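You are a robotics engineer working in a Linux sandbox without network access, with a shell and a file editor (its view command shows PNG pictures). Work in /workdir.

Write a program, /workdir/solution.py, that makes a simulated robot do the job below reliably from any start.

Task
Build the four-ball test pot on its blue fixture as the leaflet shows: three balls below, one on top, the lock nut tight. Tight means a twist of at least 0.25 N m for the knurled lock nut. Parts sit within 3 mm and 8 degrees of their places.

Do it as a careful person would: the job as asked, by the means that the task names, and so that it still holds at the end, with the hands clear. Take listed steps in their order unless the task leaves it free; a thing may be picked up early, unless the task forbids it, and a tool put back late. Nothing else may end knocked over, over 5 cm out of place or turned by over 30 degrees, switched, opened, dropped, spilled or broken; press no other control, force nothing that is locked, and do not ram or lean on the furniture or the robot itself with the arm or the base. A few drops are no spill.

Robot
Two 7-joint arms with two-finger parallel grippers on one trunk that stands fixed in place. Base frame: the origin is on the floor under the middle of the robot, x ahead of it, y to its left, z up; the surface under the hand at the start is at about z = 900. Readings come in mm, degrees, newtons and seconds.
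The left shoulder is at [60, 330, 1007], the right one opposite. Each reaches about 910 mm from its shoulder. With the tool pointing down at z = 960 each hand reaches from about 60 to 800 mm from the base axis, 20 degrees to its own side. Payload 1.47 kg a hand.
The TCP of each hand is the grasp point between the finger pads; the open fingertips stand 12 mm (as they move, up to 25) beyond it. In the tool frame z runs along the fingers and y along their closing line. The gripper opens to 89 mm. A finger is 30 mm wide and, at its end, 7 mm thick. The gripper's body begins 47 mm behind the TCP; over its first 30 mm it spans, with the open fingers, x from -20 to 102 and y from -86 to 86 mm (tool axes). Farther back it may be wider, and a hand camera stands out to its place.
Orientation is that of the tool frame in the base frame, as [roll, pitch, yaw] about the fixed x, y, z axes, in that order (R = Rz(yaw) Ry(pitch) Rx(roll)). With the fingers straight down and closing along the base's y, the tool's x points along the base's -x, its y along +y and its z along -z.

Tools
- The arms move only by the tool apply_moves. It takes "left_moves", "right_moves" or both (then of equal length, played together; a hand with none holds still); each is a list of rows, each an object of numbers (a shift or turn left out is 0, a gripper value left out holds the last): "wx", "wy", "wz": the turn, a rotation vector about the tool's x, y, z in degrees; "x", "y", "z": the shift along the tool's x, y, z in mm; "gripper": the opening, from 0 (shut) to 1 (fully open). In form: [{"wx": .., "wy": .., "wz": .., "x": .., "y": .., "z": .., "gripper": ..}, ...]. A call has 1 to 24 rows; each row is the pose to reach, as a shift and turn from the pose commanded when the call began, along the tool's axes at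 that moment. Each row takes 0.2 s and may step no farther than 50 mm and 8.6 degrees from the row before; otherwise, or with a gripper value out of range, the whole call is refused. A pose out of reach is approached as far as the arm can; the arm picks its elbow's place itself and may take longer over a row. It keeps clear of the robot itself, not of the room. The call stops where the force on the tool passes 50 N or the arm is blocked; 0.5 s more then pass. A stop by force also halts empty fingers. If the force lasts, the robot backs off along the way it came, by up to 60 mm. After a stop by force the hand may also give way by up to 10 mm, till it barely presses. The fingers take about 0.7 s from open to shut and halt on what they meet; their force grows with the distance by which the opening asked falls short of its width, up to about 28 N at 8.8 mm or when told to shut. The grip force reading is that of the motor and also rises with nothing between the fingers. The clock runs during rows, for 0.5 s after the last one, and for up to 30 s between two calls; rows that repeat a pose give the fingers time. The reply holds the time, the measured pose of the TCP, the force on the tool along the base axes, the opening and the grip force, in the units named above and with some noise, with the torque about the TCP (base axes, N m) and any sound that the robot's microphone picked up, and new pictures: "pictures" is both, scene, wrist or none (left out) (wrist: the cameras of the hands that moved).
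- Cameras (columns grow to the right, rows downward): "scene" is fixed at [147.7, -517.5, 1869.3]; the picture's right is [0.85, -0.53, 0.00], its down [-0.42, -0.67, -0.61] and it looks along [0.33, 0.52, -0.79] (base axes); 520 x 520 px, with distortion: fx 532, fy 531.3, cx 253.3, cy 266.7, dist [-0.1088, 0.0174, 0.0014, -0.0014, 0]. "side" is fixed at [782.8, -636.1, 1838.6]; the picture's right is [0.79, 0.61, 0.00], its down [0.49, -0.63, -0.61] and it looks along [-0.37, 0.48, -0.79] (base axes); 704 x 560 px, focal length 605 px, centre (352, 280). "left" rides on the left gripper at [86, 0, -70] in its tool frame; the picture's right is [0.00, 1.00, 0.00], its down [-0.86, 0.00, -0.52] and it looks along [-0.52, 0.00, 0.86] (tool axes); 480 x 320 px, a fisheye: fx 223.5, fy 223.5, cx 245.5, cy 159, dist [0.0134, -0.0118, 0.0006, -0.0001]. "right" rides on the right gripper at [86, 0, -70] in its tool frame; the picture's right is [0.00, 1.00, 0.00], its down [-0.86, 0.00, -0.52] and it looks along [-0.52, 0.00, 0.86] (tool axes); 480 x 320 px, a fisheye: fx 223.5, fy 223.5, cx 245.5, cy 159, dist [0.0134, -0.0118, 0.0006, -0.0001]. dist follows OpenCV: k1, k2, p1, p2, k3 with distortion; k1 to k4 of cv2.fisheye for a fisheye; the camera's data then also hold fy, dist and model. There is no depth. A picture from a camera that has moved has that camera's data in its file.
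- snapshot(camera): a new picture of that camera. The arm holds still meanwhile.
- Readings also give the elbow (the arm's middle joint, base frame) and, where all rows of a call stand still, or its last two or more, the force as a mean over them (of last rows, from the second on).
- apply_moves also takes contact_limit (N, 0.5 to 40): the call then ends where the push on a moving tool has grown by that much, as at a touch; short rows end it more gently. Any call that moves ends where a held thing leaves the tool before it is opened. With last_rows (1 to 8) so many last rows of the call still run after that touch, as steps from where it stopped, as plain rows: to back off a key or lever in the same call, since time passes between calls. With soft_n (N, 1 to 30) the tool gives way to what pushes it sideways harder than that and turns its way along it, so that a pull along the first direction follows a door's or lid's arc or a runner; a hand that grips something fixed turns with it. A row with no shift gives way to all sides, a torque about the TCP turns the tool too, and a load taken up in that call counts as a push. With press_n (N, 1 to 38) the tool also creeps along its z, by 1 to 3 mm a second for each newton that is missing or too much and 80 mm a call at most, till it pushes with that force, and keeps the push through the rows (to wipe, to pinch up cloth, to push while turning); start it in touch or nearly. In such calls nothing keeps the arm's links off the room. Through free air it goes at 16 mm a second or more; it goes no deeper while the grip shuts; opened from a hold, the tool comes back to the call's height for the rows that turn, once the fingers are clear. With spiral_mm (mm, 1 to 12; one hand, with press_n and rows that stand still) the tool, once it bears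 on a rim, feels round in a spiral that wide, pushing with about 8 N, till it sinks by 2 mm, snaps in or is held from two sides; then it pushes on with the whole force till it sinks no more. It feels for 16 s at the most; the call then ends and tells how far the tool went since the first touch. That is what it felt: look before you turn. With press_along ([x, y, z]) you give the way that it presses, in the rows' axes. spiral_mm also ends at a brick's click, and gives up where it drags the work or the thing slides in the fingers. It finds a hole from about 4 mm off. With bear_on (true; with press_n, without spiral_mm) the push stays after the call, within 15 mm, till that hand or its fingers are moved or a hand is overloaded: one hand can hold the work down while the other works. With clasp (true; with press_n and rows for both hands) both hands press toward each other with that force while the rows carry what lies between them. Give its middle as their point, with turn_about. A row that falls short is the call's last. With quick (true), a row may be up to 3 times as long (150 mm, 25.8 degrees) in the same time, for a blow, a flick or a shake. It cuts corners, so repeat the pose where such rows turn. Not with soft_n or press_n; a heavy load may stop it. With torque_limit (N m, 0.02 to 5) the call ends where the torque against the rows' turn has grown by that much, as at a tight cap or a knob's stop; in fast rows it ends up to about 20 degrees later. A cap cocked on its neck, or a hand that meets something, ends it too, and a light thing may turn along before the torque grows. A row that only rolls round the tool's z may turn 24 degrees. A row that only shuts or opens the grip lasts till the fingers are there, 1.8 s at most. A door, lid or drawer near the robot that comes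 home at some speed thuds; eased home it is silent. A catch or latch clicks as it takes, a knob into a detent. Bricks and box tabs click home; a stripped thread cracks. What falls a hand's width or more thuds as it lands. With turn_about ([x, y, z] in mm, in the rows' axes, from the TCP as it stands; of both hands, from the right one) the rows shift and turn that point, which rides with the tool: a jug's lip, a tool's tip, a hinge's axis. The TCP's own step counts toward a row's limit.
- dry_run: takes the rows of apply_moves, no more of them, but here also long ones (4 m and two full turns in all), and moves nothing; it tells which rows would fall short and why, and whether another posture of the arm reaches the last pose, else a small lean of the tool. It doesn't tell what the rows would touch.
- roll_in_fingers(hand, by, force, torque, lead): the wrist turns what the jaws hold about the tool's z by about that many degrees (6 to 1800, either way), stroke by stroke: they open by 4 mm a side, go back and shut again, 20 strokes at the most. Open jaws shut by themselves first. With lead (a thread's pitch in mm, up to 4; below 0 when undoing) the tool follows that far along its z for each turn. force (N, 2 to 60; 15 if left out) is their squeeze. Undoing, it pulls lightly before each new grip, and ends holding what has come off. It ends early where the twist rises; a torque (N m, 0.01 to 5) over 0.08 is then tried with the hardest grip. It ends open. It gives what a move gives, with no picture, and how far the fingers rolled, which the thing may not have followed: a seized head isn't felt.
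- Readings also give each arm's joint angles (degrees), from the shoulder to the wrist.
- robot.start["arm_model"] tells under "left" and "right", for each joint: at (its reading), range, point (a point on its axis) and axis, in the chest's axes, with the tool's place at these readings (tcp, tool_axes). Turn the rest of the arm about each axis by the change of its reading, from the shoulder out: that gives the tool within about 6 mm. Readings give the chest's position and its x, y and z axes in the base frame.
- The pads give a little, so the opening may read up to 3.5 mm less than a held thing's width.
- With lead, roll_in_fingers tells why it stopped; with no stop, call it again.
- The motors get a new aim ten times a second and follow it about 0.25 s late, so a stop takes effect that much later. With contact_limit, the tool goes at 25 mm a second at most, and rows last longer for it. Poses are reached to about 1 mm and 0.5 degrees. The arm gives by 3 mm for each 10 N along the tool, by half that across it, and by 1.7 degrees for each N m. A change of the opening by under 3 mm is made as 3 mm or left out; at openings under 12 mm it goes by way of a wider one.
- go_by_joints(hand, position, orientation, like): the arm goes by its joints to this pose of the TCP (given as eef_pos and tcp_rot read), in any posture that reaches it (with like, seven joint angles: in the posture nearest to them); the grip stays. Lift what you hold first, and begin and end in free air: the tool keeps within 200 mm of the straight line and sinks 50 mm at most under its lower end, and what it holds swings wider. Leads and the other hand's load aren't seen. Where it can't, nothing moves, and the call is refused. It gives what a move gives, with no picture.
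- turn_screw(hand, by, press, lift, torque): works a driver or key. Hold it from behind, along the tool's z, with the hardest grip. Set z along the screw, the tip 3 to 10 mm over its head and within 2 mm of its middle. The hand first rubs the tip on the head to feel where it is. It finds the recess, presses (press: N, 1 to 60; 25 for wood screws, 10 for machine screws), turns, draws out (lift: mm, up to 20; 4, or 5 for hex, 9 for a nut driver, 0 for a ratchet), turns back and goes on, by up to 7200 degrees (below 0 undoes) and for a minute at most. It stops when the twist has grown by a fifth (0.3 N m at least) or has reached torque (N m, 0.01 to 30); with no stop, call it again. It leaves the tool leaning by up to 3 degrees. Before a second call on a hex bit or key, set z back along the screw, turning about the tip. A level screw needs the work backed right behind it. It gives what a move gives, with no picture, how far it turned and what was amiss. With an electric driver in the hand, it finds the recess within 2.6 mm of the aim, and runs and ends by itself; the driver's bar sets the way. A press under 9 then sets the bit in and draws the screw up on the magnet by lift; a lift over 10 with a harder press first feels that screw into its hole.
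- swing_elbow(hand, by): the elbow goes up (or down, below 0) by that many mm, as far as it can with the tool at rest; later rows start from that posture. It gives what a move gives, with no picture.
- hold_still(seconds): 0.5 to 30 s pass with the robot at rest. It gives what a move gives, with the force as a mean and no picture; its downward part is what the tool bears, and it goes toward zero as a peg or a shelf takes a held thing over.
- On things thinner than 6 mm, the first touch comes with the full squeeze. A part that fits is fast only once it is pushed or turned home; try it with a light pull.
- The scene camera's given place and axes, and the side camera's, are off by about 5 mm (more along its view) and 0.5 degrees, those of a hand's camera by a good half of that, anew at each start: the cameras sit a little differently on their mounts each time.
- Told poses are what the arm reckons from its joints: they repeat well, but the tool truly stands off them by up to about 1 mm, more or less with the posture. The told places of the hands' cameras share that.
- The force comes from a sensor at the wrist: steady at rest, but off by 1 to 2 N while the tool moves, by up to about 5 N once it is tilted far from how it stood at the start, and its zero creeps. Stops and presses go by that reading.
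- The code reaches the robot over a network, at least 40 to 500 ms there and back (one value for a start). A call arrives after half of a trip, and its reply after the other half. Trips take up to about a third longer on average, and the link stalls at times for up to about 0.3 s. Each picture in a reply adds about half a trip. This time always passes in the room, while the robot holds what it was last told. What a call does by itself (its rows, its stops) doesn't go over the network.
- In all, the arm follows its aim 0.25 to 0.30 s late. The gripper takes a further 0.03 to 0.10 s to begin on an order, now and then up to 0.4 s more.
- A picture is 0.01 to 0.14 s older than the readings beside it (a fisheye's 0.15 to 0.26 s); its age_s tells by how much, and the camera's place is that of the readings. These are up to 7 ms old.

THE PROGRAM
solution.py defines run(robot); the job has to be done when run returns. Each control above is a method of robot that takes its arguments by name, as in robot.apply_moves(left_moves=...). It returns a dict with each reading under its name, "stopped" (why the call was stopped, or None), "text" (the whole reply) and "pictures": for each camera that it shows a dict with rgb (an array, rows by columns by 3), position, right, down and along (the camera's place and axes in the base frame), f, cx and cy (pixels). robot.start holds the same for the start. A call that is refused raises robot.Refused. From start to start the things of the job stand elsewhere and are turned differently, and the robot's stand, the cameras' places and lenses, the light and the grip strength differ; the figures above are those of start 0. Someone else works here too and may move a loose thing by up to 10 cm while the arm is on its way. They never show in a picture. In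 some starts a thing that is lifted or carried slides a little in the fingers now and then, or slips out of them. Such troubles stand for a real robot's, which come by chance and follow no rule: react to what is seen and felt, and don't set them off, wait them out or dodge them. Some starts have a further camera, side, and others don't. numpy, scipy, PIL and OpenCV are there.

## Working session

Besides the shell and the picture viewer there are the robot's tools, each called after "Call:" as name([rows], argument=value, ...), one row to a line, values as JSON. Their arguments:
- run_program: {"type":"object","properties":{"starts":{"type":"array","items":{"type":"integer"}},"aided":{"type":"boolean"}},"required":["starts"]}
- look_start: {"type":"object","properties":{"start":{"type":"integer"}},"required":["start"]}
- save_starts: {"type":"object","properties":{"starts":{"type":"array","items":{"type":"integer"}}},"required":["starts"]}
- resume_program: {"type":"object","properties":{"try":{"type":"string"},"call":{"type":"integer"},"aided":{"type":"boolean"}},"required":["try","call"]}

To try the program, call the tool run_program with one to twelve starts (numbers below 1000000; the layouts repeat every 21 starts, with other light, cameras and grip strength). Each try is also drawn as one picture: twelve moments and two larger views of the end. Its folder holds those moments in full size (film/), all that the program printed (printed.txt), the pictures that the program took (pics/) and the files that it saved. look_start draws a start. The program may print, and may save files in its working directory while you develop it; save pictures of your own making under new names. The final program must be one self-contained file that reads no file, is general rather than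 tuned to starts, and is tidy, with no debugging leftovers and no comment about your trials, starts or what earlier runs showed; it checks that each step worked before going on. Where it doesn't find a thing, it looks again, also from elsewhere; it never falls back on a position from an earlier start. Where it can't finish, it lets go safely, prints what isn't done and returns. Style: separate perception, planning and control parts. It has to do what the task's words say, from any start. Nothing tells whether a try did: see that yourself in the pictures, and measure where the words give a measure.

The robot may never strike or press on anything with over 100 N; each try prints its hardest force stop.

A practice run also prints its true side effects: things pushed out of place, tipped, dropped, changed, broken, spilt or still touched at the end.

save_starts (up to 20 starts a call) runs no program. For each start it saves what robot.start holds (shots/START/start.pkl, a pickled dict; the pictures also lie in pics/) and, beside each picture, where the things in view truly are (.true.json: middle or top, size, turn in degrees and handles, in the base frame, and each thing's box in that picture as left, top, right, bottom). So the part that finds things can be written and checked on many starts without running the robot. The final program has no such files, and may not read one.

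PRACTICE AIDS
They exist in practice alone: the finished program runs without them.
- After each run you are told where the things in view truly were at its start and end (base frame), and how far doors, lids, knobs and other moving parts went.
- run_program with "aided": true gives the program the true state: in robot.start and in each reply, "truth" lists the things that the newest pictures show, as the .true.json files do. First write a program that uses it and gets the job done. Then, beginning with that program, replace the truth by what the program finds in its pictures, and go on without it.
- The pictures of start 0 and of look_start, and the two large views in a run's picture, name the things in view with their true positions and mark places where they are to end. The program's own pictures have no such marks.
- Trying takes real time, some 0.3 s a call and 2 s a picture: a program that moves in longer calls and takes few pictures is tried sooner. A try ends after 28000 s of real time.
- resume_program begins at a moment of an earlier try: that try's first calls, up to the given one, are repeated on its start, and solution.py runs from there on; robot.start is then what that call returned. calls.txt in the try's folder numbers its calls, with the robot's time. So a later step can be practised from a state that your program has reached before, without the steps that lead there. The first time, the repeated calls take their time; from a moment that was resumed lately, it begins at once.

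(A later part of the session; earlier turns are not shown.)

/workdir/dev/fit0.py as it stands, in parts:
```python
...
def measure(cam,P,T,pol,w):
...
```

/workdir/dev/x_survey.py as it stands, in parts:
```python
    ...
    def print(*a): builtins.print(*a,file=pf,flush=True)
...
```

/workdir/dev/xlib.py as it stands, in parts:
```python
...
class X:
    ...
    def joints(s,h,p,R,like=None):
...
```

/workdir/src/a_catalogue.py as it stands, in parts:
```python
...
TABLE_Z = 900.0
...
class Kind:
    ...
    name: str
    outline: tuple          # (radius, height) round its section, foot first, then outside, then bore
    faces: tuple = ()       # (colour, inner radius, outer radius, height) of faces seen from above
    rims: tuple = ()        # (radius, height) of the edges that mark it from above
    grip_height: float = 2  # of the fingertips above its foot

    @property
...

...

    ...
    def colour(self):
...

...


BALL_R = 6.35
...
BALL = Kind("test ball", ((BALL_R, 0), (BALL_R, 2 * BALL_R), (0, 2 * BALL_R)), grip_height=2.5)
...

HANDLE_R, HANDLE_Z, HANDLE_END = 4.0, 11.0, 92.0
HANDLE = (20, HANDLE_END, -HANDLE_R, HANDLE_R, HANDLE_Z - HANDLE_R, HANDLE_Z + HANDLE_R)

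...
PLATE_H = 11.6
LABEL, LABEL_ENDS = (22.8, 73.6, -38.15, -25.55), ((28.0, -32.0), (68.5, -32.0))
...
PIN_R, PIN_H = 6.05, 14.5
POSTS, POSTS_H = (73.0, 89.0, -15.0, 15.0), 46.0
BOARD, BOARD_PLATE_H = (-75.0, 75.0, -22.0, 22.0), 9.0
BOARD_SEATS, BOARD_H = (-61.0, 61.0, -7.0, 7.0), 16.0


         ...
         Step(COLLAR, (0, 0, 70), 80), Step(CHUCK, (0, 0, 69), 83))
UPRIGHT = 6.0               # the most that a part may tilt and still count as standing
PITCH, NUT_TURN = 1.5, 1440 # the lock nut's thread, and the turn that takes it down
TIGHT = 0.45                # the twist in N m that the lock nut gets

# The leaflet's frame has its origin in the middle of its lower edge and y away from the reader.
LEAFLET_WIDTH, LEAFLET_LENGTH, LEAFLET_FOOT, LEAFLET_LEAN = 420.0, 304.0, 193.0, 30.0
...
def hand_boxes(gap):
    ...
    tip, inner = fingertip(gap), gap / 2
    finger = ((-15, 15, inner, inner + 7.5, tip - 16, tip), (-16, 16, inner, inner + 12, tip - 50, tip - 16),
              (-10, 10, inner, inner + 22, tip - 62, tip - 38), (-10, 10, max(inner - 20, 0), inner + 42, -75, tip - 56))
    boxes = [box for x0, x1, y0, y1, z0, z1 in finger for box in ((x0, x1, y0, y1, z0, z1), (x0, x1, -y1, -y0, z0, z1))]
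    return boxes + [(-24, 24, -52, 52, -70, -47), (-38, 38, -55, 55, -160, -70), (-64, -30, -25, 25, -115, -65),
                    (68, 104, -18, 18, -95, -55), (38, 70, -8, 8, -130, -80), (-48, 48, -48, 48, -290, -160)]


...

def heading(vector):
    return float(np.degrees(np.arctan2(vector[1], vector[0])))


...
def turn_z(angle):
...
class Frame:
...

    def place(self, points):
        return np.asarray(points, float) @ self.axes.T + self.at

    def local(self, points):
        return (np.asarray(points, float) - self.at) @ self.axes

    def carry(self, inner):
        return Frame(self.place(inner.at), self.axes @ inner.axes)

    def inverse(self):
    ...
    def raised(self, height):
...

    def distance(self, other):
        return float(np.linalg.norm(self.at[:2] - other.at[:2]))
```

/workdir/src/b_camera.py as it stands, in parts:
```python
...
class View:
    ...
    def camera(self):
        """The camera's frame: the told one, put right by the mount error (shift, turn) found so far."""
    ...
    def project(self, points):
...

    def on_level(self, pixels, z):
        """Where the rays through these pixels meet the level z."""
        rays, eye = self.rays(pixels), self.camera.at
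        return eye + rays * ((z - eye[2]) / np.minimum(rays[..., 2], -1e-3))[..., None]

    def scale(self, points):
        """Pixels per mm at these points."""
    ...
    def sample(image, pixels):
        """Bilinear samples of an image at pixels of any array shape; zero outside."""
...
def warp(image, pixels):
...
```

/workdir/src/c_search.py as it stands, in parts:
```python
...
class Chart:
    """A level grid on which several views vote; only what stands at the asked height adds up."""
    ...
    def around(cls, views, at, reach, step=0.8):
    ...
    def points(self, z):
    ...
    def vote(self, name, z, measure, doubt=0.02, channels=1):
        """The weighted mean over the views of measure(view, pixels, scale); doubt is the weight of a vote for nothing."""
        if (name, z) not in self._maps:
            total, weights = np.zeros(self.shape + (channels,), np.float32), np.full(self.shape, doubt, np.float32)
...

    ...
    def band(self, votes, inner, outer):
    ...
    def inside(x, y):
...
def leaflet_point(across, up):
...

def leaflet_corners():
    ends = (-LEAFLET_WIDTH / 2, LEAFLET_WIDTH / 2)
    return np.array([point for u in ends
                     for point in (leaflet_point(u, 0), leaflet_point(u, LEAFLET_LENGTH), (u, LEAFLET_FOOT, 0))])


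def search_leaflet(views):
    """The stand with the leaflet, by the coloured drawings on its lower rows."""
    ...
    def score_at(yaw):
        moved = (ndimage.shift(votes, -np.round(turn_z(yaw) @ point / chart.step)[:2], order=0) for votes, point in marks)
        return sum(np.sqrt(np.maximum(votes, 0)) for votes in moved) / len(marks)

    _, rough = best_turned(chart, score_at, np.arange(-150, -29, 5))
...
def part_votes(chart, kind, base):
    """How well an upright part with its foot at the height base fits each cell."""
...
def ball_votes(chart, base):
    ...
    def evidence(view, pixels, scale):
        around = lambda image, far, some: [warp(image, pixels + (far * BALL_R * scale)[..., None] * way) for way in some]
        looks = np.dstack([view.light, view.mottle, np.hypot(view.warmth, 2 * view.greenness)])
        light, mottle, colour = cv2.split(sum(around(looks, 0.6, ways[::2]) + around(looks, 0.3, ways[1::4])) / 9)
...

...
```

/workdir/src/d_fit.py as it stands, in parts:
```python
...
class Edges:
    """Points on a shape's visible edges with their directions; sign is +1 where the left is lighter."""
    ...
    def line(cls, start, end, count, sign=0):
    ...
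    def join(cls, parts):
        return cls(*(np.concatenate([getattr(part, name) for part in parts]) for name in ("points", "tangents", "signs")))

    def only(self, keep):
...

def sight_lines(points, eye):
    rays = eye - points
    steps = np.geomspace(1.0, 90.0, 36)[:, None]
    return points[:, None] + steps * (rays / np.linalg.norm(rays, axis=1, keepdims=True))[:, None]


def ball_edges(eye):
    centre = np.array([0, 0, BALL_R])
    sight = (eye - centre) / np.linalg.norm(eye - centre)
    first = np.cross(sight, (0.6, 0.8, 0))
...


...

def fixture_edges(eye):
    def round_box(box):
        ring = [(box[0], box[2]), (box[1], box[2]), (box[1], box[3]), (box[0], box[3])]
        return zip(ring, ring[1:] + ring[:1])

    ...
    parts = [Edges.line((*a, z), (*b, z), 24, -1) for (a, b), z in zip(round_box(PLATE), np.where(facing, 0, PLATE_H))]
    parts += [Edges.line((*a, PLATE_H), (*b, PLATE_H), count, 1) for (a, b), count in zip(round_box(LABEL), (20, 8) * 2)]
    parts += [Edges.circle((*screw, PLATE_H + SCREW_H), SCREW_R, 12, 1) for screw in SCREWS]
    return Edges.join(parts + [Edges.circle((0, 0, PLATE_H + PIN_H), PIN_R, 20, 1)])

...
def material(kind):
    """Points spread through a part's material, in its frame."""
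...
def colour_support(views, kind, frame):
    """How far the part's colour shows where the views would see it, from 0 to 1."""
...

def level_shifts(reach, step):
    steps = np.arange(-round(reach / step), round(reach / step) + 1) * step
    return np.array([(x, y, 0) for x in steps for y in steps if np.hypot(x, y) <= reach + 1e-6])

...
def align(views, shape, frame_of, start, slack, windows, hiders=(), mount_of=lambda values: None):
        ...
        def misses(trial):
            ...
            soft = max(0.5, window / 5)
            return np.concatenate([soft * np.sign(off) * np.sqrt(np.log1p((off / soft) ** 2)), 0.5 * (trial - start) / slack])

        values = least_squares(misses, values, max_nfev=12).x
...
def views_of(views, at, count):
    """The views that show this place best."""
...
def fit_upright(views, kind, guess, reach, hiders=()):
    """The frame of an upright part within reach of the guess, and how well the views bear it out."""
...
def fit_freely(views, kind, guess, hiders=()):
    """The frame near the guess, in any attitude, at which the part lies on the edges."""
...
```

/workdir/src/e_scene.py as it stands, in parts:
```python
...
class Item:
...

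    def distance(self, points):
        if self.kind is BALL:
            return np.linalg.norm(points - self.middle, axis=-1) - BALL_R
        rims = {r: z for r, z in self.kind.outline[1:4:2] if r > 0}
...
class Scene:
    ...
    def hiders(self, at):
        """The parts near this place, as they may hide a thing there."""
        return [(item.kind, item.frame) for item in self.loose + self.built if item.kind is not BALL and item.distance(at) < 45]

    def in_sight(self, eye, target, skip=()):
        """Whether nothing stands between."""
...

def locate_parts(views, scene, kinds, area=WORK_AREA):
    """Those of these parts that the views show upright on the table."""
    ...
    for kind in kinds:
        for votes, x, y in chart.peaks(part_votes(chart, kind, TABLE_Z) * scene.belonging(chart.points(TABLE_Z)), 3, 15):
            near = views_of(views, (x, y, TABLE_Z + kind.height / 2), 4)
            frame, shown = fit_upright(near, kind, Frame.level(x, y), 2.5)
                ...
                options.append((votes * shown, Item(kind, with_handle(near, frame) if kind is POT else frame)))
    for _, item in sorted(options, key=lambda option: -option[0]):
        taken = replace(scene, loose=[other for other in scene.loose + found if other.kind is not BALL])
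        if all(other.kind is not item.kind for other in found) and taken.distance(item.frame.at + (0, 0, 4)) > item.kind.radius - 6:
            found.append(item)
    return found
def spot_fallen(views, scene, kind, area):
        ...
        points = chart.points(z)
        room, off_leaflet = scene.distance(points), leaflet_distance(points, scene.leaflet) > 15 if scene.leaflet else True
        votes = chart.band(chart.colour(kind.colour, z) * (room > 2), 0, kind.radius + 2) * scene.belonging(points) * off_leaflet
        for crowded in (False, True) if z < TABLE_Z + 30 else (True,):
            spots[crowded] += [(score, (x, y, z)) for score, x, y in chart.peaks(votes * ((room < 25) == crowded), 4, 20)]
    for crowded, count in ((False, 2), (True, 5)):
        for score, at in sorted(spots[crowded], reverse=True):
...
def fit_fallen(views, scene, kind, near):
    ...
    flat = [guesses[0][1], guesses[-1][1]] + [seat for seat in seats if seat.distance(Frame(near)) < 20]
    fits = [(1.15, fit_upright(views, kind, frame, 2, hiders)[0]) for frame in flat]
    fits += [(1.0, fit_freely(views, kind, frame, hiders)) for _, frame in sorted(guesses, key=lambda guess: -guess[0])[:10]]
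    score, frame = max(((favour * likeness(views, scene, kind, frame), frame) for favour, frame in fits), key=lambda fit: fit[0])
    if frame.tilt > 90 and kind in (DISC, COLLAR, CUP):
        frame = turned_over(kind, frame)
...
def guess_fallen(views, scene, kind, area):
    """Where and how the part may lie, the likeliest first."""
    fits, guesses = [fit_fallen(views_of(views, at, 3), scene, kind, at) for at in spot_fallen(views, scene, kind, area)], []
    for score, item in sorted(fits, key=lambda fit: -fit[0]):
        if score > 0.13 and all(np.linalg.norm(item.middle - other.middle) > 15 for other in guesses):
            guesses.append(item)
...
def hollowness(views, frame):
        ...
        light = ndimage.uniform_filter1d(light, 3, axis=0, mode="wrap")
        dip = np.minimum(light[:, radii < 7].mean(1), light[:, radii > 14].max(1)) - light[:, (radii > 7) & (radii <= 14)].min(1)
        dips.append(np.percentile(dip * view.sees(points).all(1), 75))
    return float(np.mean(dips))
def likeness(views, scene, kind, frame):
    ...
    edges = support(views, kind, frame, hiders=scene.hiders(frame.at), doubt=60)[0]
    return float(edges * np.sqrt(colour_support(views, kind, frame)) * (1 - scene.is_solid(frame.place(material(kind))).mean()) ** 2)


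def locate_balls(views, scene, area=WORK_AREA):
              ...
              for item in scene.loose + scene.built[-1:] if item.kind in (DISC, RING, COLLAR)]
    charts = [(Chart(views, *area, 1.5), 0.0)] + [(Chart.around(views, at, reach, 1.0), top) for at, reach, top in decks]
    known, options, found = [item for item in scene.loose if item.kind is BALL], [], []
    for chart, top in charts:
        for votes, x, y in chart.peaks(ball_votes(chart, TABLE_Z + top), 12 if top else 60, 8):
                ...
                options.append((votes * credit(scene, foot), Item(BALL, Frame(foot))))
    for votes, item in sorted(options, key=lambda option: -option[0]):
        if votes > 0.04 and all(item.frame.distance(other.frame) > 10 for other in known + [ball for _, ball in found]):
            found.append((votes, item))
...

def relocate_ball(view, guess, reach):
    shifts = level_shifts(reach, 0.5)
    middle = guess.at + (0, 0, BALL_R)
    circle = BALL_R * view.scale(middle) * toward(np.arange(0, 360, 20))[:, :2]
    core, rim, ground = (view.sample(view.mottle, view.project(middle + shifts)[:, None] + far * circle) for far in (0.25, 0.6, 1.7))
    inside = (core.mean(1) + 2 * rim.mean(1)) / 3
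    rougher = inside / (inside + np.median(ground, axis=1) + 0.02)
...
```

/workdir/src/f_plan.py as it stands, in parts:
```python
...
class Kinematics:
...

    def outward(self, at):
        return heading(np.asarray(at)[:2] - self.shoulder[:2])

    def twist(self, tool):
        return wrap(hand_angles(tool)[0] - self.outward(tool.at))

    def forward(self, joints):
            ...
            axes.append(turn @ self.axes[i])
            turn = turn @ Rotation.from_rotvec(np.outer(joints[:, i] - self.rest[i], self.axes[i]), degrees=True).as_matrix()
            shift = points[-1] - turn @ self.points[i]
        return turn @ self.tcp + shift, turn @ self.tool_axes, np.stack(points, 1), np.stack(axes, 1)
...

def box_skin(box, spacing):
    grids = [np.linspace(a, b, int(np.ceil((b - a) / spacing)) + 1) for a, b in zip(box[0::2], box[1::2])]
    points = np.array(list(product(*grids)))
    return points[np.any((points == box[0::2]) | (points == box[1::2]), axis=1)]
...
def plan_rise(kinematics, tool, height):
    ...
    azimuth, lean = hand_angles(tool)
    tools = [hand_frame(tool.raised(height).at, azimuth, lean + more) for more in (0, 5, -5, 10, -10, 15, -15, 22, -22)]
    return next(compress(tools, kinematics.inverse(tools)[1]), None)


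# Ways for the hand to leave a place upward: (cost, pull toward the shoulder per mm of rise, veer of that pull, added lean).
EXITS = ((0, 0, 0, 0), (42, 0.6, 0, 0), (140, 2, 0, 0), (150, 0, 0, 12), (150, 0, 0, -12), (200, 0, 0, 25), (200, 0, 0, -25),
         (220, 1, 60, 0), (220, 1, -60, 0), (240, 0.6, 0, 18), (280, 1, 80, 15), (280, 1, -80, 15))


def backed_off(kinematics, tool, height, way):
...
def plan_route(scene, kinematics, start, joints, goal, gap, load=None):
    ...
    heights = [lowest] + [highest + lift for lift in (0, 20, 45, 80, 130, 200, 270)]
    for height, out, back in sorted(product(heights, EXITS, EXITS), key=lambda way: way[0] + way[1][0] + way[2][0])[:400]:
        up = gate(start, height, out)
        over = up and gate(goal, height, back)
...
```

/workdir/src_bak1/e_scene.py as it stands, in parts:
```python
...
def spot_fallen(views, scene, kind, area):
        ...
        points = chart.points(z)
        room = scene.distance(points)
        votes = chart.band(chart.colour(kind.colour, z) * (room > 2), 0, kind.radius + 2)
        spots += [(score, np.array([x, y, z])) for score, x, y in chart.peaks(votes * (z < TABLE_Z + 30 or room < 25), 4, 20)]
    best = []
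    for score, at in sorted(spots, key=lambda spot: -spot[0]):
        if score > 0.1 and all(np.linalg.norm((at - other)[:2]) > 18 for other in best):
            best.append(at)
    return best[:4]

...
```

```bash
cd /workdir; cat dev/lg.sh; W=220 dev/lg.sh 034_start125 160 192; ls runs/034_start125 runs/034_start125/pics | head -40
```

```text
#!/bin/bash
# lg.sh RUN FROM TO : compact log
awk -v a=${2:-0} -v b=${3:-9999} '{ if ($1 ~ /^[0-9]+$/) n=$1; if (n>=a && n<=b) print }' runs/$1/log.txt | sed -E "s/ q\[.*//; s/'//g; s/, /,/g; s/ +/ /g; s/ M\[[^]]*\]//; s/\{[0-9a-z:, .-]*\}x//; s/appl[y_]* //" | grep -v '^[0-9]* snap' | cut -c1-${W:-230}
160 264.1 r 2x{x: -62.98,z: -18.34,wx: -0.02,wy: -10.0,wz: 0.25} > [589.5,35.8,1019.9] [180.0,-0.2,34.4] g56.0 gf0.1 F[-0.6,-0.8,-0.3] 
 # stack disc[-0. -0. 16.] pot[ -0. -33. 37.] cup[-0. -0. 53.] ball[-5. -5. 57.]T12 ball[ 7. -1. 57.]T18 ball[-3. 7. 57.]T3 ring[-0. -0. 60.]
 # is_seated clamp ring True
 # ADV built 7 checked 7 call 161
 # plan_any_grasp test ball T0 right az30 lean15->15.0 gap29 cost23
162 266.7 go_by r > [767.6,-135.6,1020.5] [-179.8,-14.6,30.1] g56.0 gf0.0 F[-0.2,-0.1,0.1] 
163 267.9 r 2x{x: -15.12,y: -0.1,z: 58.55} > [768.7,-134.3,960.0] [-179.9,-15.1,30.1] g56.0 gf0.0 F[0.0,0.2,0.4] 
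164 269.0 r 1x{gripper: 0.32} > [768.7,-134.3,959.6] [-179.9,-15.1,30.1] g28.8 gf0.2 F[-0.2,0.0,0.0] 
 # relocate test ball [ 766.5 -136. 900. ] -> [ 765. -138. 900.] yaw 0.0 true-est [ 1. 0. -0.5] tilt 0
166 272.4 r 11x{x: -10.32,y: 1.26,z: 28.15} {contact_limit: 3.0} > [767.3,-136.4,931.9] [-179.9,-15.0,30.1] g28.8 gf0.1 F[-0.3,0.1,0.0] stopped in row 11 (right hand): the force on the tool changed by as much as was aske
 # TROUBLE the fingers met something on their way to the test ball [ 765. -138. 900.]
 # ADV built 7 checked 7 call 166
167 273.5 r 2x{x: 14.24,z: -53.13} > [767.4,-136.5,986.6] [-179.9,-15.1,30.1] g28.8 gf0.0 F[-0.3,0.2,-0.5] 
168 275.0 r 1x{gripper: 1.0} > [767.1,-136.3,987.3] [-179.9,-15.1,30.1] g88.8 gf0.0 F[-0.3,0.1,-0.1] 
169 277.1 r 3x{x: -66.27,y: -20.07,z: -61.85,wx: -3.82,wz: 14.26} > [688.4,-159.1,1028.2] [-179.9,-15.0,15.3] g88.8 gf0.1 F[-0.5,0.1,0.1] 
171 278.5 r 2x{x: 61.43,y: -63.75,z: 15.73} > [732.4,-80.3,1029.9] [-179.9,-14.9,15.3] g88.8 gf0.0 F[-0.3,0.5,0.3] 
173 280.0 go_by r > [645.0,-104.3,1045.6] [-180.0,-0.4,15.3] g88.8 gf0.1 F[-0.5,0.3,0.1] 
175 282.2 go_by r > [678.4,-225.9,1045.4] [180.0,-0.2,15.4] g88.8 gf0.1 F[-0.3,-0.1,-0.2] 
177 284.5 go_by r > [765.7,-203.2,1029.5] [-179.8,-14.9,15.3] g88.8 gf0.1 F[-0.3,0.1,0.0] 
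 # locate_parts collar[ 755. -267.]
 # locate_balls 0.66[ 766. -137. 900.] 0.32[ 794. -150. 900.] 0.29[ 798. -112. 900.] 0.28[586. 30. 900.] 0.27[586. -24. 900.] 0.26[800. -90. 900.]
179 288.0 go_by r > [700.8,-93.7,974.2] [179.9,0.0,-74.7] g88.8 gf0.1 F[-0.4,-0.1,0.1] 
181 291.0 go_by r > [695.4,-102.8,974.8] [179.9,0.0,15.2] g88.8 gf0.0 F[-0.3,0.0,0.0] 
183 294.1 go_by r > [732.2,-207.3,974.8] [179.9,0.0,105.1] g88.8 gf0.0 F[0.1,0.1,-0.2] 
 # locate_balls 0.70[ 766. -136. 900.] 0.38[ 794. -150. 900.] 0.34[620. 8. 912.] 0.31[678. 99. 912.] 0.28[621. 25. 912.] 0.25[621. 45. 912.]
 # confirm_ball [ 766. -137. 900.] -> [ 766.5 -136.5 900. ] true-est [ 0. -1. -0.5] tilt 0
 # AROUND [ 765. -138. 900.] snaps 40 48 | ball[766.0,-138.0,906.0]T0 collar[755.0,-267.0,906.0]T0
 # ADV built 7 checked 7 call 184
 # plan_any_grasp test ball T0 right az60 lean15->15.0 gap29 cost24
185 296.7 go_by r > [743.9,-140.8,959.5] [180.0,-15.1,59.8] g88.8 gf0.1 F[-0.2,0.1,-0.3] 
186 297.7 r 1x{x: 16.65,y: 17.13,z: 4.25} > [767.3,-134.4,960.2] [179.9,-15.1,60.0] g88.8 gf0.5 F[-0.4,0.3,0.3] 
187 299.0 r 1x{gripper: 0.32} > [767.3,-134.5,960.7] [179.9,-15.1,60.0] g28.4 gf0.0 F[-0.3,0.2,-0.1] 
 # relocate test ball [ 766.5 -136.5 900. ] -> [ 765. -138. 900.] yaw 0.0 true-est [ 1. 0. -0.5] tilt 0
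189 302.1 r 11x{x: -9.81,y: -0.31,z: 28.91} {contact_limit: 3.0} > [766.3,-136.0,929.7] [179.9,-15.1,60.0] g28.4 gf0.1 F[-0.5,0.1,0.0] 
190 303.2 r 1x{gripper: 0.0} > [766.3,-135.9,929.8] [179.9,-15.1,60.0] g12.8 gf27.3 F[-0.3,0.0,0.0] 
191 304.4 r 2x{x: 5.18,z: -19.32} > [766.3,-136.0,949.3] [179.9,-15.1,60.0] g12.8 gf27.6 F[-0.3,0.1,-0.1] 
192 307.3 r 5x{x: -29.1,y: -125.96,z: -8.17,wx: -9.93,wz: 37.06} > [642.4,-99.3,950.5] [-179.8,-15.2,21.5] g12.8 gf28.3 F[-0.3,0.1,0.1] 
runs/034_start125:
calls.txt
film
film.png
log.txt
mount_left.pkl
mount_right.pkl
pics
printed.txt
snap000.pkl
snap001.pkl
snap002.pkl
snap003.pkl
snap004.pkl
snap005.pkl
snap006.pkl
snap007.pkl
snap008.pkl
snap009.pkl
snap010.pkl
snap011.pkl
snap012.pkl
snap013.pkl
snap014.pkl
snap015.pkl
snap016.pkl
snap017.pkl
snap018.pkl
snap019.pkl
snap020.pkl
snap021.pkl
snap022.pkl
snap023.pkl
snap024.pkl
snap025.pkl
snap026.pkl
snap027.pkl
snap028.pkl
snap029.pkl
snap030.pkl
```

```bash
cd /workdir; ls v | head -50; ls runs | tail -20; cat runs/034_start125/printed.txt | tail -30
```

```text
a.png
b.png
b0.png
b1.png
conf.pkl
ih.png
m0.txt
m1.txt
mock112.pkl
mock112_state.pkl
mock113.pkl
mock113_state.pkl
mock144.pkl
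mock144_state.pkl
mock32.pkl
mock32_state.pkl
post.png
pot.png
s4.png
033_start120
033_start121
033_start122
033_start123
033_start124
033_start125
033_start126
033_start127
033_start128
033_start129
033_start130
033_start131
034_start125
034_start132
034_start133
034_start134
034_start135
034_start136
034_start137
034_start138
Trouble: the fingers met something on their way to the test ball.
The test pot is built and its lock nut is tight.
clock 575.9
```

View /workdir/start0/pics/000_scene.png

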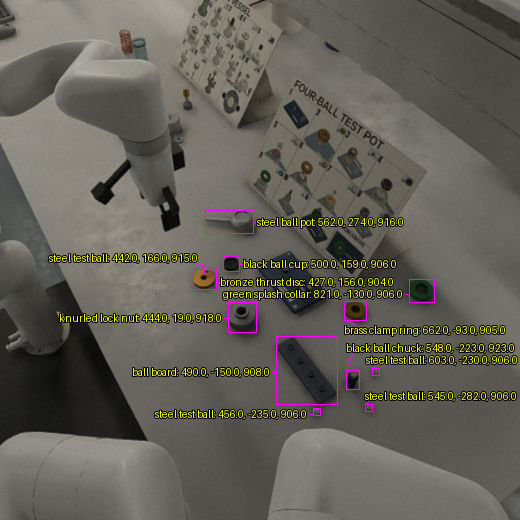

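```bash
cd /workdir; ls runs/034_start125/pics | head -20; ls pics runs | head -60; ls dev
```

```text
000_left.json
000_left.png
000_right.json
000_right.png
000_scene.json
000_scene.png
000_side.json
000_side.png
005_left.json
005_left.png
007_left.json
007_left.png
010_left.json
010_left.png
012_left.json
012_left.png
014_left.json
014_left.png
017_left.json
017_left.png
pics:

runs:
002_start1
004_start0
005_start0
006_start0
007_start0
007_start1
007_start2
007_start3
007_start4
007_start5
008_start0
008_start11
008_start17
008_start4
009_start0
009_start11
009_start17
009_start4
010_start22
010_start23
010_start24
010_start25
010_start26
010_start27
010_start28
010_start29
010_start30
010_start31
010_start33
010_start34
011_start13
011_start2
012_start1
012_start10
012_start12
012_start2
013_start12
014_start12
015_start2
016_start2
017_start14
017_start2
017_start3
017_start4
017_start6
017_start7
017_start8
017_start9
018_start2
019_start2
020_start42
020_start43
020_start44
020_start45
020_start46
020_start47
020_start48
__pycache__
cam0.py
corrL0.npy
ds.py
ev.sh
fit0.py
hook_drop.py
hook_off.py
kin0.py
leaf0.py
lg.sh
lib.py
meas0.py
mont.py
rec.py
resume.txt
spy.py
state.py
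t_any.py
t_b.py
t_b0.py
t_ball.py
t_ball2.py
t_ball3.py
t_cal.py
t_chain.py
t_conf.py
t_conf2.py
t_cup.py
t_fall.py
t_handle.py
t_hov.py
t_ih.py
t_loc.py
t_mem.py
t_mock.py
t_parts.py
t_plan.py
t_post.py
t_pot.py
t_search.py
t_seat.py
t_seat2.py
t_stack.py
t_tmp.py
use.sh
x_ball.py
x_chuck.py
x_drop.py
x_hover.py
x_job.py
x_nudge.py
x_r.py
x_survey.py
xlib.py
```

```bash
cd /workdir; python3 - <<'E'
from PIL import Image
import glob
fs=sorted(glob.glob('runs/034_start125/pics/*_left.png')+glob.glob('runs/034_start125/pics/*_right.png'))
print(fs[:24])
ims=[Image.open(f) for f in fs if '005_' in f or '022_' in f or '021_' in f or '023_' in f]
W=Image.new('RGB',(1440,960*len(ims[:2])))
for i,im in enumerate(ims[:2]): W.paste(im.resize((1440,960),Image.LANCZOS),(0,960*i))
W.save('v/a.png')
E
```

```text
['runs/034_start125/pics/000_left.png', 'runs/034_start125/pics/000_right.png', 'runs/034_start125/pics/005_left.png', 'runs/034_start125/pics/007_left.png', 'runs/034_start125/pics/010_left.png', 'runs/034_start125/pics/012_left.png', 'runs/034_start125/pics/014_left.png', 'runs/034_start125/pics/017_left.png', 'runs/034_start125/pics/019_left.png', 'runs/034_start125/pics/024_right.png', 'runs/034_start125/pics/027_right.png', 'runs/034_start125/pics/029_right.png', 'runs/034_start125/pics/031_right.png', 'runs/034_start125/pics/034_right.png', 'runs/034_start125/pics/036_right.png', 'runs/034_start125/pics/038_right.png', 'runs/034_start125/pics/041_right.png', 'runs/034_start125/pics/043_right.png', 'runs/034_start125/pics/046_right.png', 'runs/034_start125/pics/050_left.png', 'runs/034_start125/pics/052_left.png', 'runs/034_start125/pics/055_left.png', 'runs/034_start125/pics/059_left.png', 'runs/034_start125/pics/067_left.png']
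```

View /workdir/v/a.png

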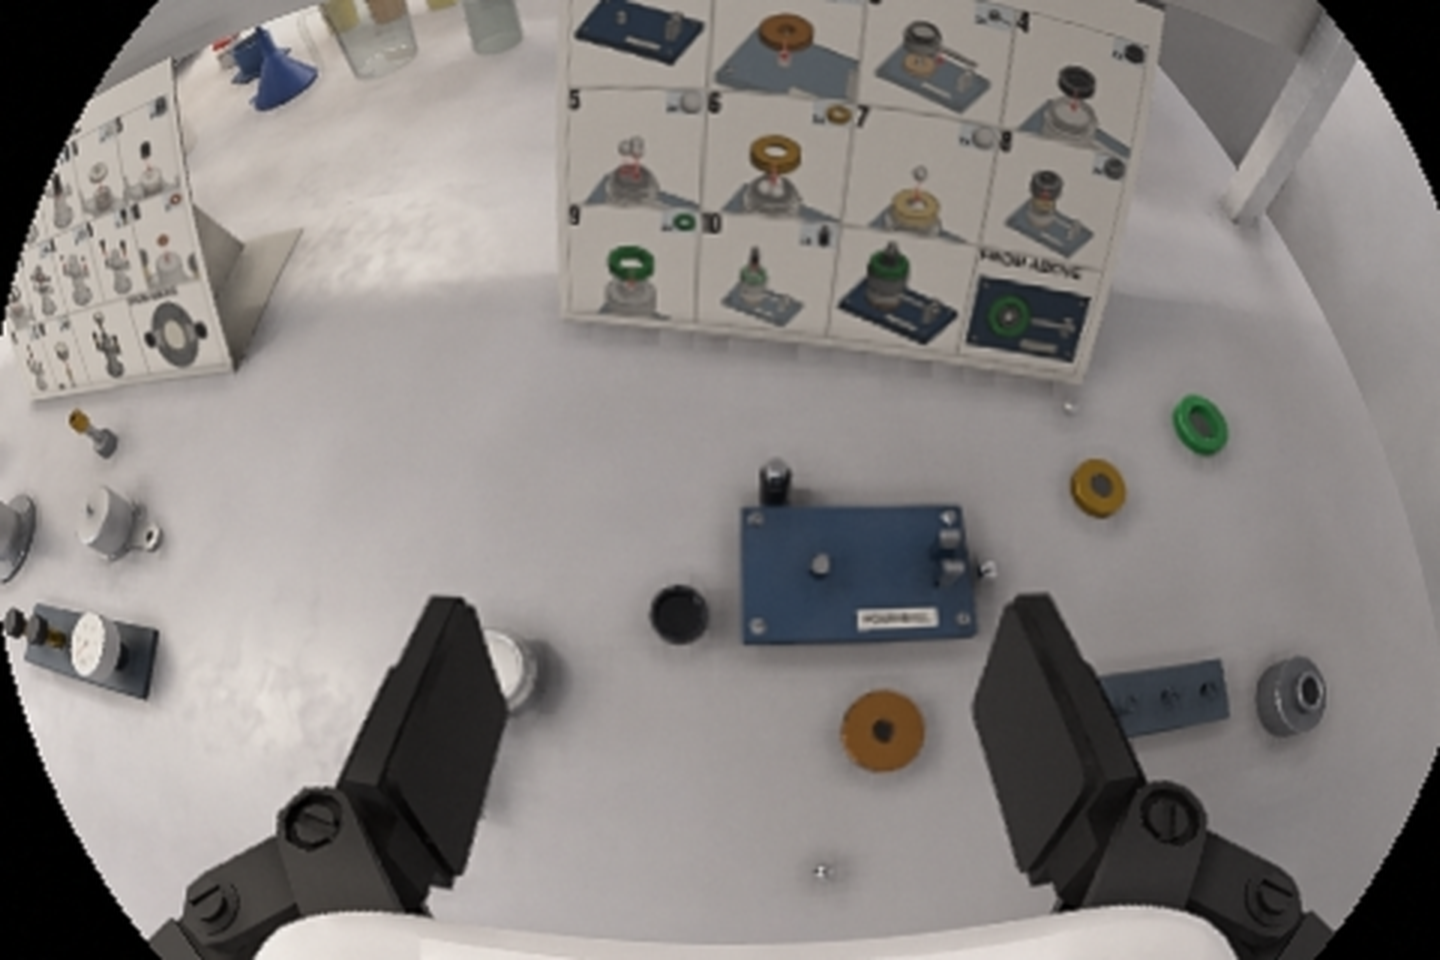

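```bash
cd /workdir; cp -r src src_bak3; awk 'length>120 {print FILENAME":"FNR": "length}' src/*.py | wc -l; awk 'length>120 {print FILENAME":"FNR": "length}' src/*.py | tr '\n' ' '; which pyflakes flake8 pycodestyle black ruff pylint; python3 -c "import pyflakes" ; python3 - <<'E'
import re,ast,glob
src=''.join(open(f).read() for f in sorted(glob.glob('/workdir/src/*.py')))
t=ast.parse(src)
names=set()
for n in ast.walk(t):
    if isinstance(n,(ast.FunctionDef,ast.ClassDef)): names.add(n.name)
    if isinstance(n,(ast.Import,ast.ImportFrom)):
        for a in n.names: names.add(a.asname or a.name)
    if isinstance(n,ast.Name) and isinstance(n.ctx,ast.Store): names.add(n.id)
    if isinstance(n,ast.Attribute) and isinstance(n.ctx,ast.Store): names.add(n.attr)
    if isinstance(n,ast.arg): names.add(n.arg)
for n in sorted(names):
    c=len(re.findall(r'\b'+n+r'\b',src))
    if c<2: print(n,c)
# unused locals
for f in ast.walk(t):
    if isinstance(f,ast.FunctionDef):
        st={n.id for n in ast.walk(f) if isinstance(n,ast.Name) and isinstance(n.ctx,ast.Store)}|{a.arg for a in f.args.args}
        ld={n.id for n in ast.walk(f) if isinstance(n,ast.Name) and isinstance(n.ctx,ast.Load)}
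        u=st-ld-{'_','self','cls'}
        if u: print(f.name,u)
# attributes stored never loaded
st={n.attr for n in ast.walk(t) if isinstance(n,ast.Attribute) and isinstance(n.ctx,ast.Store)}
ld={n.attr for n in ast.walk(t) if isinstance(n,ast.Attribute) and isinstance(n.ctx,ast.Load)}
print('attrs',st-ld)
E
```

```text
44
src/a_catalogue.py:131: 121 src/c_search.py:43: 122 src/c_search.py:146: 122 src/c_search.py:169: 121 src/d_fit.py:26: 122 src/d_fit.py:80: 121 src/d_fit.py:191: 126 src/e_scene.py:94: 128 src/e_scene.py:124: 121 src/e_scene.py:131: 132 src/e_scene.py:141: 123 src/e_scene.py:142: 129 src/e_scene.py:144: 122 src/e_scene.py:166: 125 src/e_scene.py:167: 129 src/e_scene.py:177: 125 src/e_scene.py:204: 129 src/e_scene.py:212: 133 src/e_scene.py:220: 121 src/e_scene.py:255: 133 src/f_plan.py:58: 125 src/f_plan.py:156: 124 src/f_plan.py:166: 124 src/f_plan.py:167: 125 src/f_plan.py:198: 122 src/g_grasp.py:77: 143 src/g_grasp.py:81: 128 src/g_grasp.py:82: 128 src/g_grasp.py:96: 128 src/g_grasp.py:101: 125 src/g_grasp.py:115: 128 src/g_grasp.py:127: 129 src/g_grasp.py:145: 125 src/g_grasp.py:160: 123 src/g_grasp.py:161: 133 src/g_grasp.py:167: 129 src/g_grasp.py:254: 124 src/i_job.py:47: 128 src/i_job.py:53: 127 src/i_job.py:89: 129 src/i_job.py:122: 126 src/i_job.py:145: 126 src/i_job.py:325: 122 src/i_job.py:410: 128 leaflet_corners 1
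on_level 1
run 1
attrs {'force', 'moment'}which: no pyflakes in (/usr/local/sbin:/usr/local/bin:/usr/sbin:/usr/bin:/sbin:/bin)
which: no flake8 in (/usr/local/sbin:/usr/local/bin:/usr/sbin:/usr/bin:/sbin:/bin)
which: no pycodestyle in (/usr/local/sbin:/usr/local/bin:/usr/sbin:/usr/bin:/sbin:/bin)
which: no black in (/usr/local/sbin:/usr/local/bin:/usr/sbin:/usr/bin:/sbin:/bin)
which: no ruff in (/usr/local/sbin:/usr/local/bin:/usr/sbin:/usr/bin:/sbin:/bin)
which: no pylint in (/usr/local/sbin:/usr/local/bin:/usr/sbin:/usr/bin:/sbin:/bin)
Traceback (most recent call last):
  File "<string>", line 1, in <module>
    import pyflakes
ModuleNotFoundError: No module named 'pyflakes'
```

```bash
cd /workdir; grep -ln "on_level\|leaflet_corners\|\.force\|\.moment" dev/*.py; cat > dev/tidy1.py <<'E'
import re
def sub(f, a, b):
    p='/workdir/src/'+f; s=open(p).read()
    assert s.count(a)==1,(f,a,s.count(a))
    open(p,'w').write(s.replace(a,b))

# ---- catalogue
f='a_catalogue.py'
sub(f,'''UPRIGHT = 6.0               # the most that a part may tilt and still count as standing
PITCH, NUT_TURN = 1.5, 1440 # the lock nut's thread, and the turn that takes it down
TIGHT = 0.45                # the twist in N m that the lock nut gets
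''','''UPRIGHT = 6.0       # the most that a part may tilt and still count as standing
PITCH = 1.5         # of the lock nut's thread
NUT_TURN = 1440.0   # the turn that takes the lock nut down its thread
TIGHT = 0.45        # the twist in N m that the lock nut gets
''')
sub(f,'''    finger = ((-15, 15, inner, inner + 7.5, tip - 16, tip), (-16, 16, inner, inner + 12, tip - 50, tip - 16),
              (-10, 10, inner, inner + 22, tip - 62, tip - 38), (-10, 10, max(inner - 20, 0), inner + 42, -75, tip - 56))
    boxes = [box for x0, x1, y0, y1, z0, z1 in finger for box in ((x0, x1, y0, y1, z0, z1), (x0, x1, -y1, -y0, z0, z1))]
''','''    finger = ((-15, 15, inner, inner + 7.5, tip - 16, tip),
              (-16, 16, inner, inner + 12, tip - 50, tip - 16),
              (-10, 10, inner, inner + 22, tip - 62, tip - 38),
              (-10, 10, max(inner - 20, 0), inner + 42, -75, tip - 56))
    boxes = [(x0, x1, *across, z0, z1) for x0, x1, y0, y1, z0, z1 in finger for across in ((y0, y1), (-y1, -y0))]
''')
sub(f,'''    outline: tuple          # (radius, height) round its section, foot first, then outside, then bore
    faces: tuple = ()       # (colour, inner radius, outer radius, height) of faces seen from above
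    rims: tuple = ()        # (radius, height) of the edges that mark it from above
    grip_height: float = 2  # of the fingertips above its foot
''','''    outline: tuple              # (radius, height) round its section, foot first, then outside, then bore
    faces: tuple = ()           # (colour, inner radius, outer radius, height) of faces seen from above
    rims: tuple = ()            # (radius, height) of the edges that mark it from above
    grip_height: float = 2.0    # of the fingertips above its foot
''')
sub(f,'''HANDLE_R, HANDLE_Z, HANDLE_END = 4.0, 11.0, 92.0
''','''# The pot's handle points along its x.  Boxes are given as (x0, x1, y0, y1[, z0, z1]).
HANDLE_R, HANDLE_Z, HANDLE_END = 4.0, 11.0, 92.0
''')
sub(f,'''POSTS, POSTS_H = (73.0, 89.0, -15.0, 15.0), 46.0
BOARD,''','''POSTS, POSTS_H = (73.0, 89.0, -15.0, 15.0), 46.0

# The ball board's frame has its origin on the table under its middle.
BOARD,''')
sub(f,'''    def place(self, points):
''','''    def place(self, points):
        """Points given in this frame, in the base frame."""
''')
sub(f,'''    def local(self, points):
''','''    def local(self, points):
        """Points given in the base frame, in this frame."""
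''')
sub(f,'''    def carry(self, inner):
''','''    def carry(self, inner):
        """A frame given in this frame, in the base frame."""
''')
sub(f,'''    def distance(self, other):
''','''    def distance(self, other):
        """The level distance to another frame."""
''')
sub(f,'''def heading(vector):
''','''def heading(vector):
    """The angle about z of a vector."""
''')

# ---- camera
f='b_camera.py'
sub(f,'''    def on_level(self, pixels, z):
        """Where the rays through these pixels meet the level z."""
        rays, eye = self.rays(pixels), self.camera.at
        return eye + rays * ((z - eye[2]) / np.minimum(rays[..., 2], -1e-3))[..., None]

''','')

# ---- search
f='c_search.py'
sub(f,'''        """The weighted mean over the views of measure(view, pixels, scale); doubt is the weight of a vote for nothing."""
''','''        """The weighted mean over the views of measure(view, pixels, scale); doubt weighs a vote for nothing."""
''')
sub(f,'''def leaflet_corners():
    ends = (-LEAFLET_WIDTH / 2, LEAFLET_WIDTH / 2)
    return np.array([point for u in ends
                     for point in (leaflet_point(u, 0), leaflet_point(u, LEAFLET_LENGTH), (u, LEAFLET_FOOT, 0))])


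''','')
sub(f,'''        moved = (ndimage.shift(votes, -np.round(turn_z(yaw) @ point / chart.step)[:2], order=0) for votes, point in marks)
''','''        moved = (ndimage.shift(votes, -np.round(turn_z(yaw) @ point / chart.step)[:2], order=0)
                 for votes, point in marks)
''')
sub(f,'''        around = lambda image, far, some: [warp(image, pixels + (far * BALL_R * scale)[..., None] * way) for way in some]
''','''        def around(image, far, some):
            return [warp(image, pixels + (far * BALL_R * scale)[..., None] * way) for way in some]

''')

# ---- fit
f='d_fit.py'
sub(f,'''        return cls(*(np.concatenate([getattr(part, name) for part in parts]) for name in ("points", "tangents", "signs")))
''','''        return cls(*map(np.concatenate, zip(*((part.points, part.tangents, part.signs) for part in parts))))
''')
sub(f,'''    parts += [Edges.line((*a, PLATE_H), (*b, PLATE_H), count, 1) for (a, b), count in zip(round_box(LABEL), (20, 8) * 2)]
''','''    parts += [Edges.line((*a, PLATE_H), (*b, PLATE_H), n, 1) for (a, b), n in zip(round_box(LABEL), (20, 8, 20, 8))]
''')
sub(f,'''            return np.concatenate([soft * np.sign(off) * np.sqrt(np.log1p((off / soft) ** 2)), 0.5 * (trial - start) / slack])
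''','''            robust = soft * np.sign(off) * np.sqrt(np.log1p((off / soft) ** 2))
            return np.concatenate([robust, 0.5 * (trial - start) / slack])
''')
sub(f,'''def sight_lines(points, eye):
''','''def sight_lines(points, eye):
    """For each point, samples along the first stretch of its way to the eye."""
''')
sub(f,'''def ball_edges(eye):
''','''def ball_edges(eye):
    """A ball's outline as seen from this place in its frame."""
''')
sub(f,'''def fixture_edges(eye):
    def round_box''','''def fixture_edges(eye):
    """The plate's outline, label, screws and pin as seen from this place in the fixture's frame."""
    def round_box''')
sub(f,'''def level_shifts(reach, step):
''','''def level_shifts(reach, step):
    """A level grid of shifts, no longer than reach."""
''')

# ---- scene
f='e_scene.py'
sub(f,'''        return [(item.kind, item.frame) for item in self.loose + self.built if item.kind is not BALL and item.distance(at) < 45]
''','''        return [(item.kind, item.frame) for item in self.loose + self.built
                if item.kind is not BALL and item.distance(at) < 45]
''')
sub(f,'''        for votes, x, y in chart.peaks(part_votes(chart, kind, TABLE_Z) * scene.belonging(chart.points(TABLE_Z)), 3, 15):
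''','''        fitting = part_votes(chart, kind, TABLE_Z) * scene.belonging(chart.points(TABLE_Z))
        for votes, x, y in chart.peaks(fitting, 3, 15):
''')
sub(f,'''        if all(other.kind is not item.kind for other in found) and taken.distance(item.frame.at + (0, 0, 4)) > item.kind.radius - 6:
''','''        has_room = taken.distance(item.frame.at + (0, 0, 4)) > item.kind.radius - 6
        if has_room and all(other.kind is not item.kind for other in found):
''')
sub(f,'''        room, off_leaflet = scene.distance(points), leaflet_distance(points, scene.leaflet) > 15 if scene.leaflet else True
        votes = chart.band(chart.colour(kind.colour, z) * (room > 2), 0, kind.radius + 2) * scene.belonging(points) * off_leaflet
        for crowded in (False, True) if z < TABLE_Z + 30 else (True,):
            spots[crowded] += [(score, (x, y, z)) for score, x, y in chart.peaks(votes * ((room < 25) == crowded), 4, 20)]
''','''        room = scene.distance(points)
        votes = chart.band(chart.colour(kind.colour, z) * (room > 2), 0, kind.radius + 2) * scene.belonging(points)
        if scene.leaflet:
            votes *= leaflet_distance(points, scene.leaflet) > 15
        for crowded in (False, True) if z < TABLE_Z + 30 else (True,):
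            peaks = chart.peaks(votes * ((room < 25) == crowded), 4, 20)
            spots[crowded] += [(score, (x, y, z)) for score, x, y in peaks]
''')
sub(f,'''    fits = [(1.15, fit_upright(views, kind, frame, 2, hiders)[0]) for frame in flat]
    fits += [(1.0, fit_freely(views, kind, frame, hiders)) for _, frame in sorted(guesses, key=lambda guess: -guess[0])[:10]]
    score, frame = max(((favour * likeness(views, scene, kind, frame), frame) for favour, frame in fits), key=lambda fit: fit[0])
''','''    fits = [(1.15, fit_upright(views, kind, frame, 2, hiders)[0]) for frame in flat]
    fits += [(1.0, fit_freely(views, kind, frame, hiders)) for _, frame in best_first(guesses)[:10]]
    score, frame = best_first((favour * likeness(views, scene, kind, frame), frame) for favour, frame in fits)[0]
''')
sub(f,'''    fits, guesses = [fit_fallen(views_of(views, at, 3), scene, kind, at) for at in spot_fallen(views, scene, kind, area)], []
    for score, item in sorted(fits, key=lambda fit: -fit[0]):
''','''    fits = [fit_fallen(views_of(views, at, 3), scene, kind, at) for at in spot_fallen(views, scene, kind, area)]
    guesses = []
    for score, item in best_first(fits):
''')
sub(f,'''    for _, item in sorted(options, key=lambda option: -option[0]):
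''','''    for _, item in best_first(options):
''')
sub(f,'''    for votes, item in sorted(options, key=lambda option: -option[0]):
''','''    for votes, item in best_first(options):
''')
sub(f,'''def locate_parts(views''','''def best_first(options):
    """Pairs (score, thing), the highest score first."""
    return sorted(options, key=lambda option: -option[0])


def locate_parts(views''')
sub(f,'''        dip = np.minimum(light[:, radii < 7].mean(1), light[:, radii > 14].max(1)) - light[:, (radii > 7) & (radii <= 14)].min(1)
''','''        middle, inside, wall = light[:, radii < 7], light[:, (radii > 7) & (radii <= 14)], light[:, radii > 14]
        dip = np.minimum(middle.mean(1), wall.max(1)) - inside.min(1)
''')
sub(f,'''    return float(edges * np.sqrt(colour_support(views, kind, frame)) * (1 - scene.is_solid(frame.place(material(kind))).mean()) ** 2)
''','''    overlap = scene.is_solid(frame.place(material(kind))).mean()
    return float(edges * np.sqrt(colour_support(views, kind, frame)) * (1 - overlap) ** 2)
''')
sub(f,'''    charts = [(Chart(views, *area, 1.5), 0.0)] + [(Chart.around(views, at, reach, 1.0), top) for at, reach, top in decks]
''','''    charts = [(Chart(views, *area, 1.5), 0.0)]
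    charts += [(Chart.around(views, at, reach, 1.0), top) for at, reach, top in decks]
''')
sub(f,'''def relocate_ball(view, guess, reach):
''','''def relocate_ball(view, guess, reach):
    """The frame of the round, mottled spot within reach of the guess, or None."""
''')
sub(f,'''    core, rim, ground = (view.sample(view.mottle, view.project(middle + shifts)[:, None] + far * circle) for far in (0.25, 0.6, 1.7))
''','''    pixels = view.project(middle + shifts)[:, None]
    core, rim, ground = (view.sample(view.mottle, pixels + far * circle) for far in (0.25, 0.6, 1.7))
''')
sub(f,'''    def distance(self, points):
        if self.kind is BALL:''','''    def distance(self, points):
        """From each point to the part, its bore counting as filled."""
        if self.kind is BALL:''')

# ---- plan
f='f_plan.py'
sub(f,'''            turn = turn @ Rotation.from_rotvec(np.outer(joints[:, i] - self.rest[i], self.axes[i]), degrees=True).as_matrix()
''','''            change = np.outer(joints[:, i] - self.rest[i], self.axes[i])
            turn = turn @ Rotation.from_rotvec(change, degrees=True).as_matrix()
''')
sub(f,'''    tools = [hand_frame(tool.raised(height).at, azimuth, lean + more) for more in (0, 5, -5, 10, -10, 15, -15, 22, -22)]
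''','''    tools = [hand_frame(tool.raised(height).at, azimuth, lean + more) for more in (0, 5, -5, 10, -10, 15, -15, 22, -22)]
''')
sub(f,'''# Ways for the hand to leave a place upward: (cost, pull toward the shoulder per mm of rise, veer of that pull, added lean).
EXITS = ((0, 0, 0, 0), (42, 0.6, 0, 0), (140, 2, 0, 0), (150, 0, 0, 12), (150, 0, 0, -12), (200, 0, 0, 25), (200, 0, 0, -25),
         (220, 1, 60, 0), (220, 1, -60, 0), (240, 0.6, 0, 18), (280, 1, 80, 15), (280, 1, -80, 15))
''','''# Ways for the hand to leave a place upward:
# (cost, pull toward the shoulder per mm of rise, veer of that pull, added lean).
EXITS = ((0, 0, 0, 0), (42, 0.6, 0, 0), (140, 2, 0, 0), (150, 0, 0, 12), (150, 0, 0, -12), (200, 0, 0, 25),
         (200, 0, 0, -25), (220, 1, 60, 0), (220, 1, -60, 0), (240, 0.6, 0, 18), (280, 1, 80, 15), (280, 1, -80, 15))
''')
sub(f,'''    for height, out, back in sorted(product(heights, EXITS, EXITS), key=lambda way: way[0] + way[1][0] + way[2][0])[:400]:
''','''    ways = sorted(product(heights, EXITS, EXITS), key=lambda way: way[0] + way[1][0] + way[2][0])
    for height, out, back in ways[:400]:
''')
sub(f,'''    def outward(self, at):
''','''    def outward(self, at):
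        """The azimuth from the shoulder to this place."""
''')
sub(f,'''    def twist(self, tool):
''','''    def twist(self, tool):
        """How far the camera side is turned from pointing away from the shoulder."""
''')
sub(f,'''def box_skin(box, spacing):
''','''def box_skin(box, spacing):
    """Points on the surface of a box."""
''')
E
python3 dev/tidy1.py; awk 'length>120 {print FILENAME":"FNR": "$0}' src/*.py; grep -n "rays" src/*.py
```

```text
dev/t_search.py
dev/x_chuck.py
src/f_plan.py:160:     return first_feasible(scene, kinematics, tools, FULL_GAP, 20, lambda tool: bare.in_sight(tool.place(CAMERA_AT), target))
src/g_grasp.py:77:     azimuths = item.frame.yaw + np.array([0, 180, -20, 20, -40, 40, 160, 200, 140, 220]) if kind is POT else outward + np.arange(-135, 136, 15)
src/g_grasp.py:81:         options.append(Grasp(hand, planned_load(kind, lean, offset, yaw - azimuth), turn_z(yaw), 2 * kind.radius + slack, cost))
src/g_grasp.py:82:     good = reachable(scene, kinematics, *([pose(grasp, item.frame) for grasp in options] for pose in (Grasp.tool, Grasp.hover)))
src/g_grasp.py:96:     band = np.outer(np.arange(0.5, kind.outline[1][1], 0.5), (0, 0, 1)) if kind is not BALL else np.array([[0, 0, BALL_R]] * 24)
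src/g_grasp.py:101:         contact = 0.5 * np.sum((np.abs(x) < FINGER_HALF_WIDTH - 2) & (z < tip - 0.5 - 1.5 * (kind is BALL)) & (z > tip - 30))
src/g_grasp.py:115:     ways = [(azimuth, lean) for azimuth in heading(axis) + np.arange(0, 360, 15) for lean in range(LEAST_LEAN, MOST_LEAN + 1, 5)
src/g_grasp.py:127:             for rest, penalty in ((0, 0), (5, 6), (-5, 6), (10, 15), (-10, 15), (90, 80), (-90, 80), (5 * round(tilt / 5), 160)):
src/g_grasp.py:145:             room = np.minimum(scene.distance(placed, [item] * (item.kind is not POT)), placed[..., 2] - TABLE_Z + 1.5).min(1)
src/g_grasp.py:160:         options.append(Grasp(hand, load, item.frame.axes, width + 12, width + 0.3 * lean + 25 * times_failed(scene, tool)))
src/g_grasp.py:161:     return next((grasp for grasp in sorted(options, key=lambda grasp: grasp.cost) if is_possible(scene, arms, grasp, item, 1)), None)
src/g_grasp.py:167:     for frame, tool in compress(zip(frames, tools), reachable(scene, kinematics, tools, [tool.raised(above) for tool in tools])):
src/g_grasp.py:254:     room = np.min([np.linalg.norm(fixture.place(seats) - ball.at, axis=1) for ball in bedded] + [0 * angles + 13.6], axis=0)
src/i_job.py:47:         return sorted(self.arms.values(), key=lambda arm: np.linalg.norm(at - arm.kinematics.shoulder) - 90 * (arm is self.arm))
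src/i_job.py:53:         tool = plan_view(self.scene, self.kinematics[hand], np.asarray(target, float), azimuth, distance, floor, strict, slant)
src/i_job.py:89:                 views += self.look_at(hand, middle, self.kinematics[hand].outward(middle) + turn * SIDE[hand], 170, TABLE_Z + 90)
src/i_job.py:122:         for votes, ball in locate_balls(views, scene, widened(area))[:scene.missing(BALL) + 3] if scene.missing(BALL) else ():
src/i_job.py:145:             azimuth = hand_angles(arm.tool)[0] if arm.tool.distance(self.scene.fixture) < 100 else arm.kinematics.outward(top)
src/i_job.py:325:         """Screws the lock nut down till it takes the full twist without turning; takes it off again if it binds early."""
src/i_job.py:410:         for action in (lambda: arm.load and self.free_hand(), lambda: arm.load and arm.set_down(), lambda: self.park(arm.hand)):
src/b_camera.py:47:    def rays(self, pixels):
src/b_camera.py:74:        rays = self.camera.local(skin)
src/b_camera.py:75:        skin = skin[rays[:, 2] > 0.2 * np.linalg.norm(rays, axis=1)]
src/d_fit.py:46:    rays = eye - points
src/d_fit.py:48:    return points[:, None] + steps * (rays / np.linalg.norm(rays, axis=1, keepdims=True))[:, None]
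```

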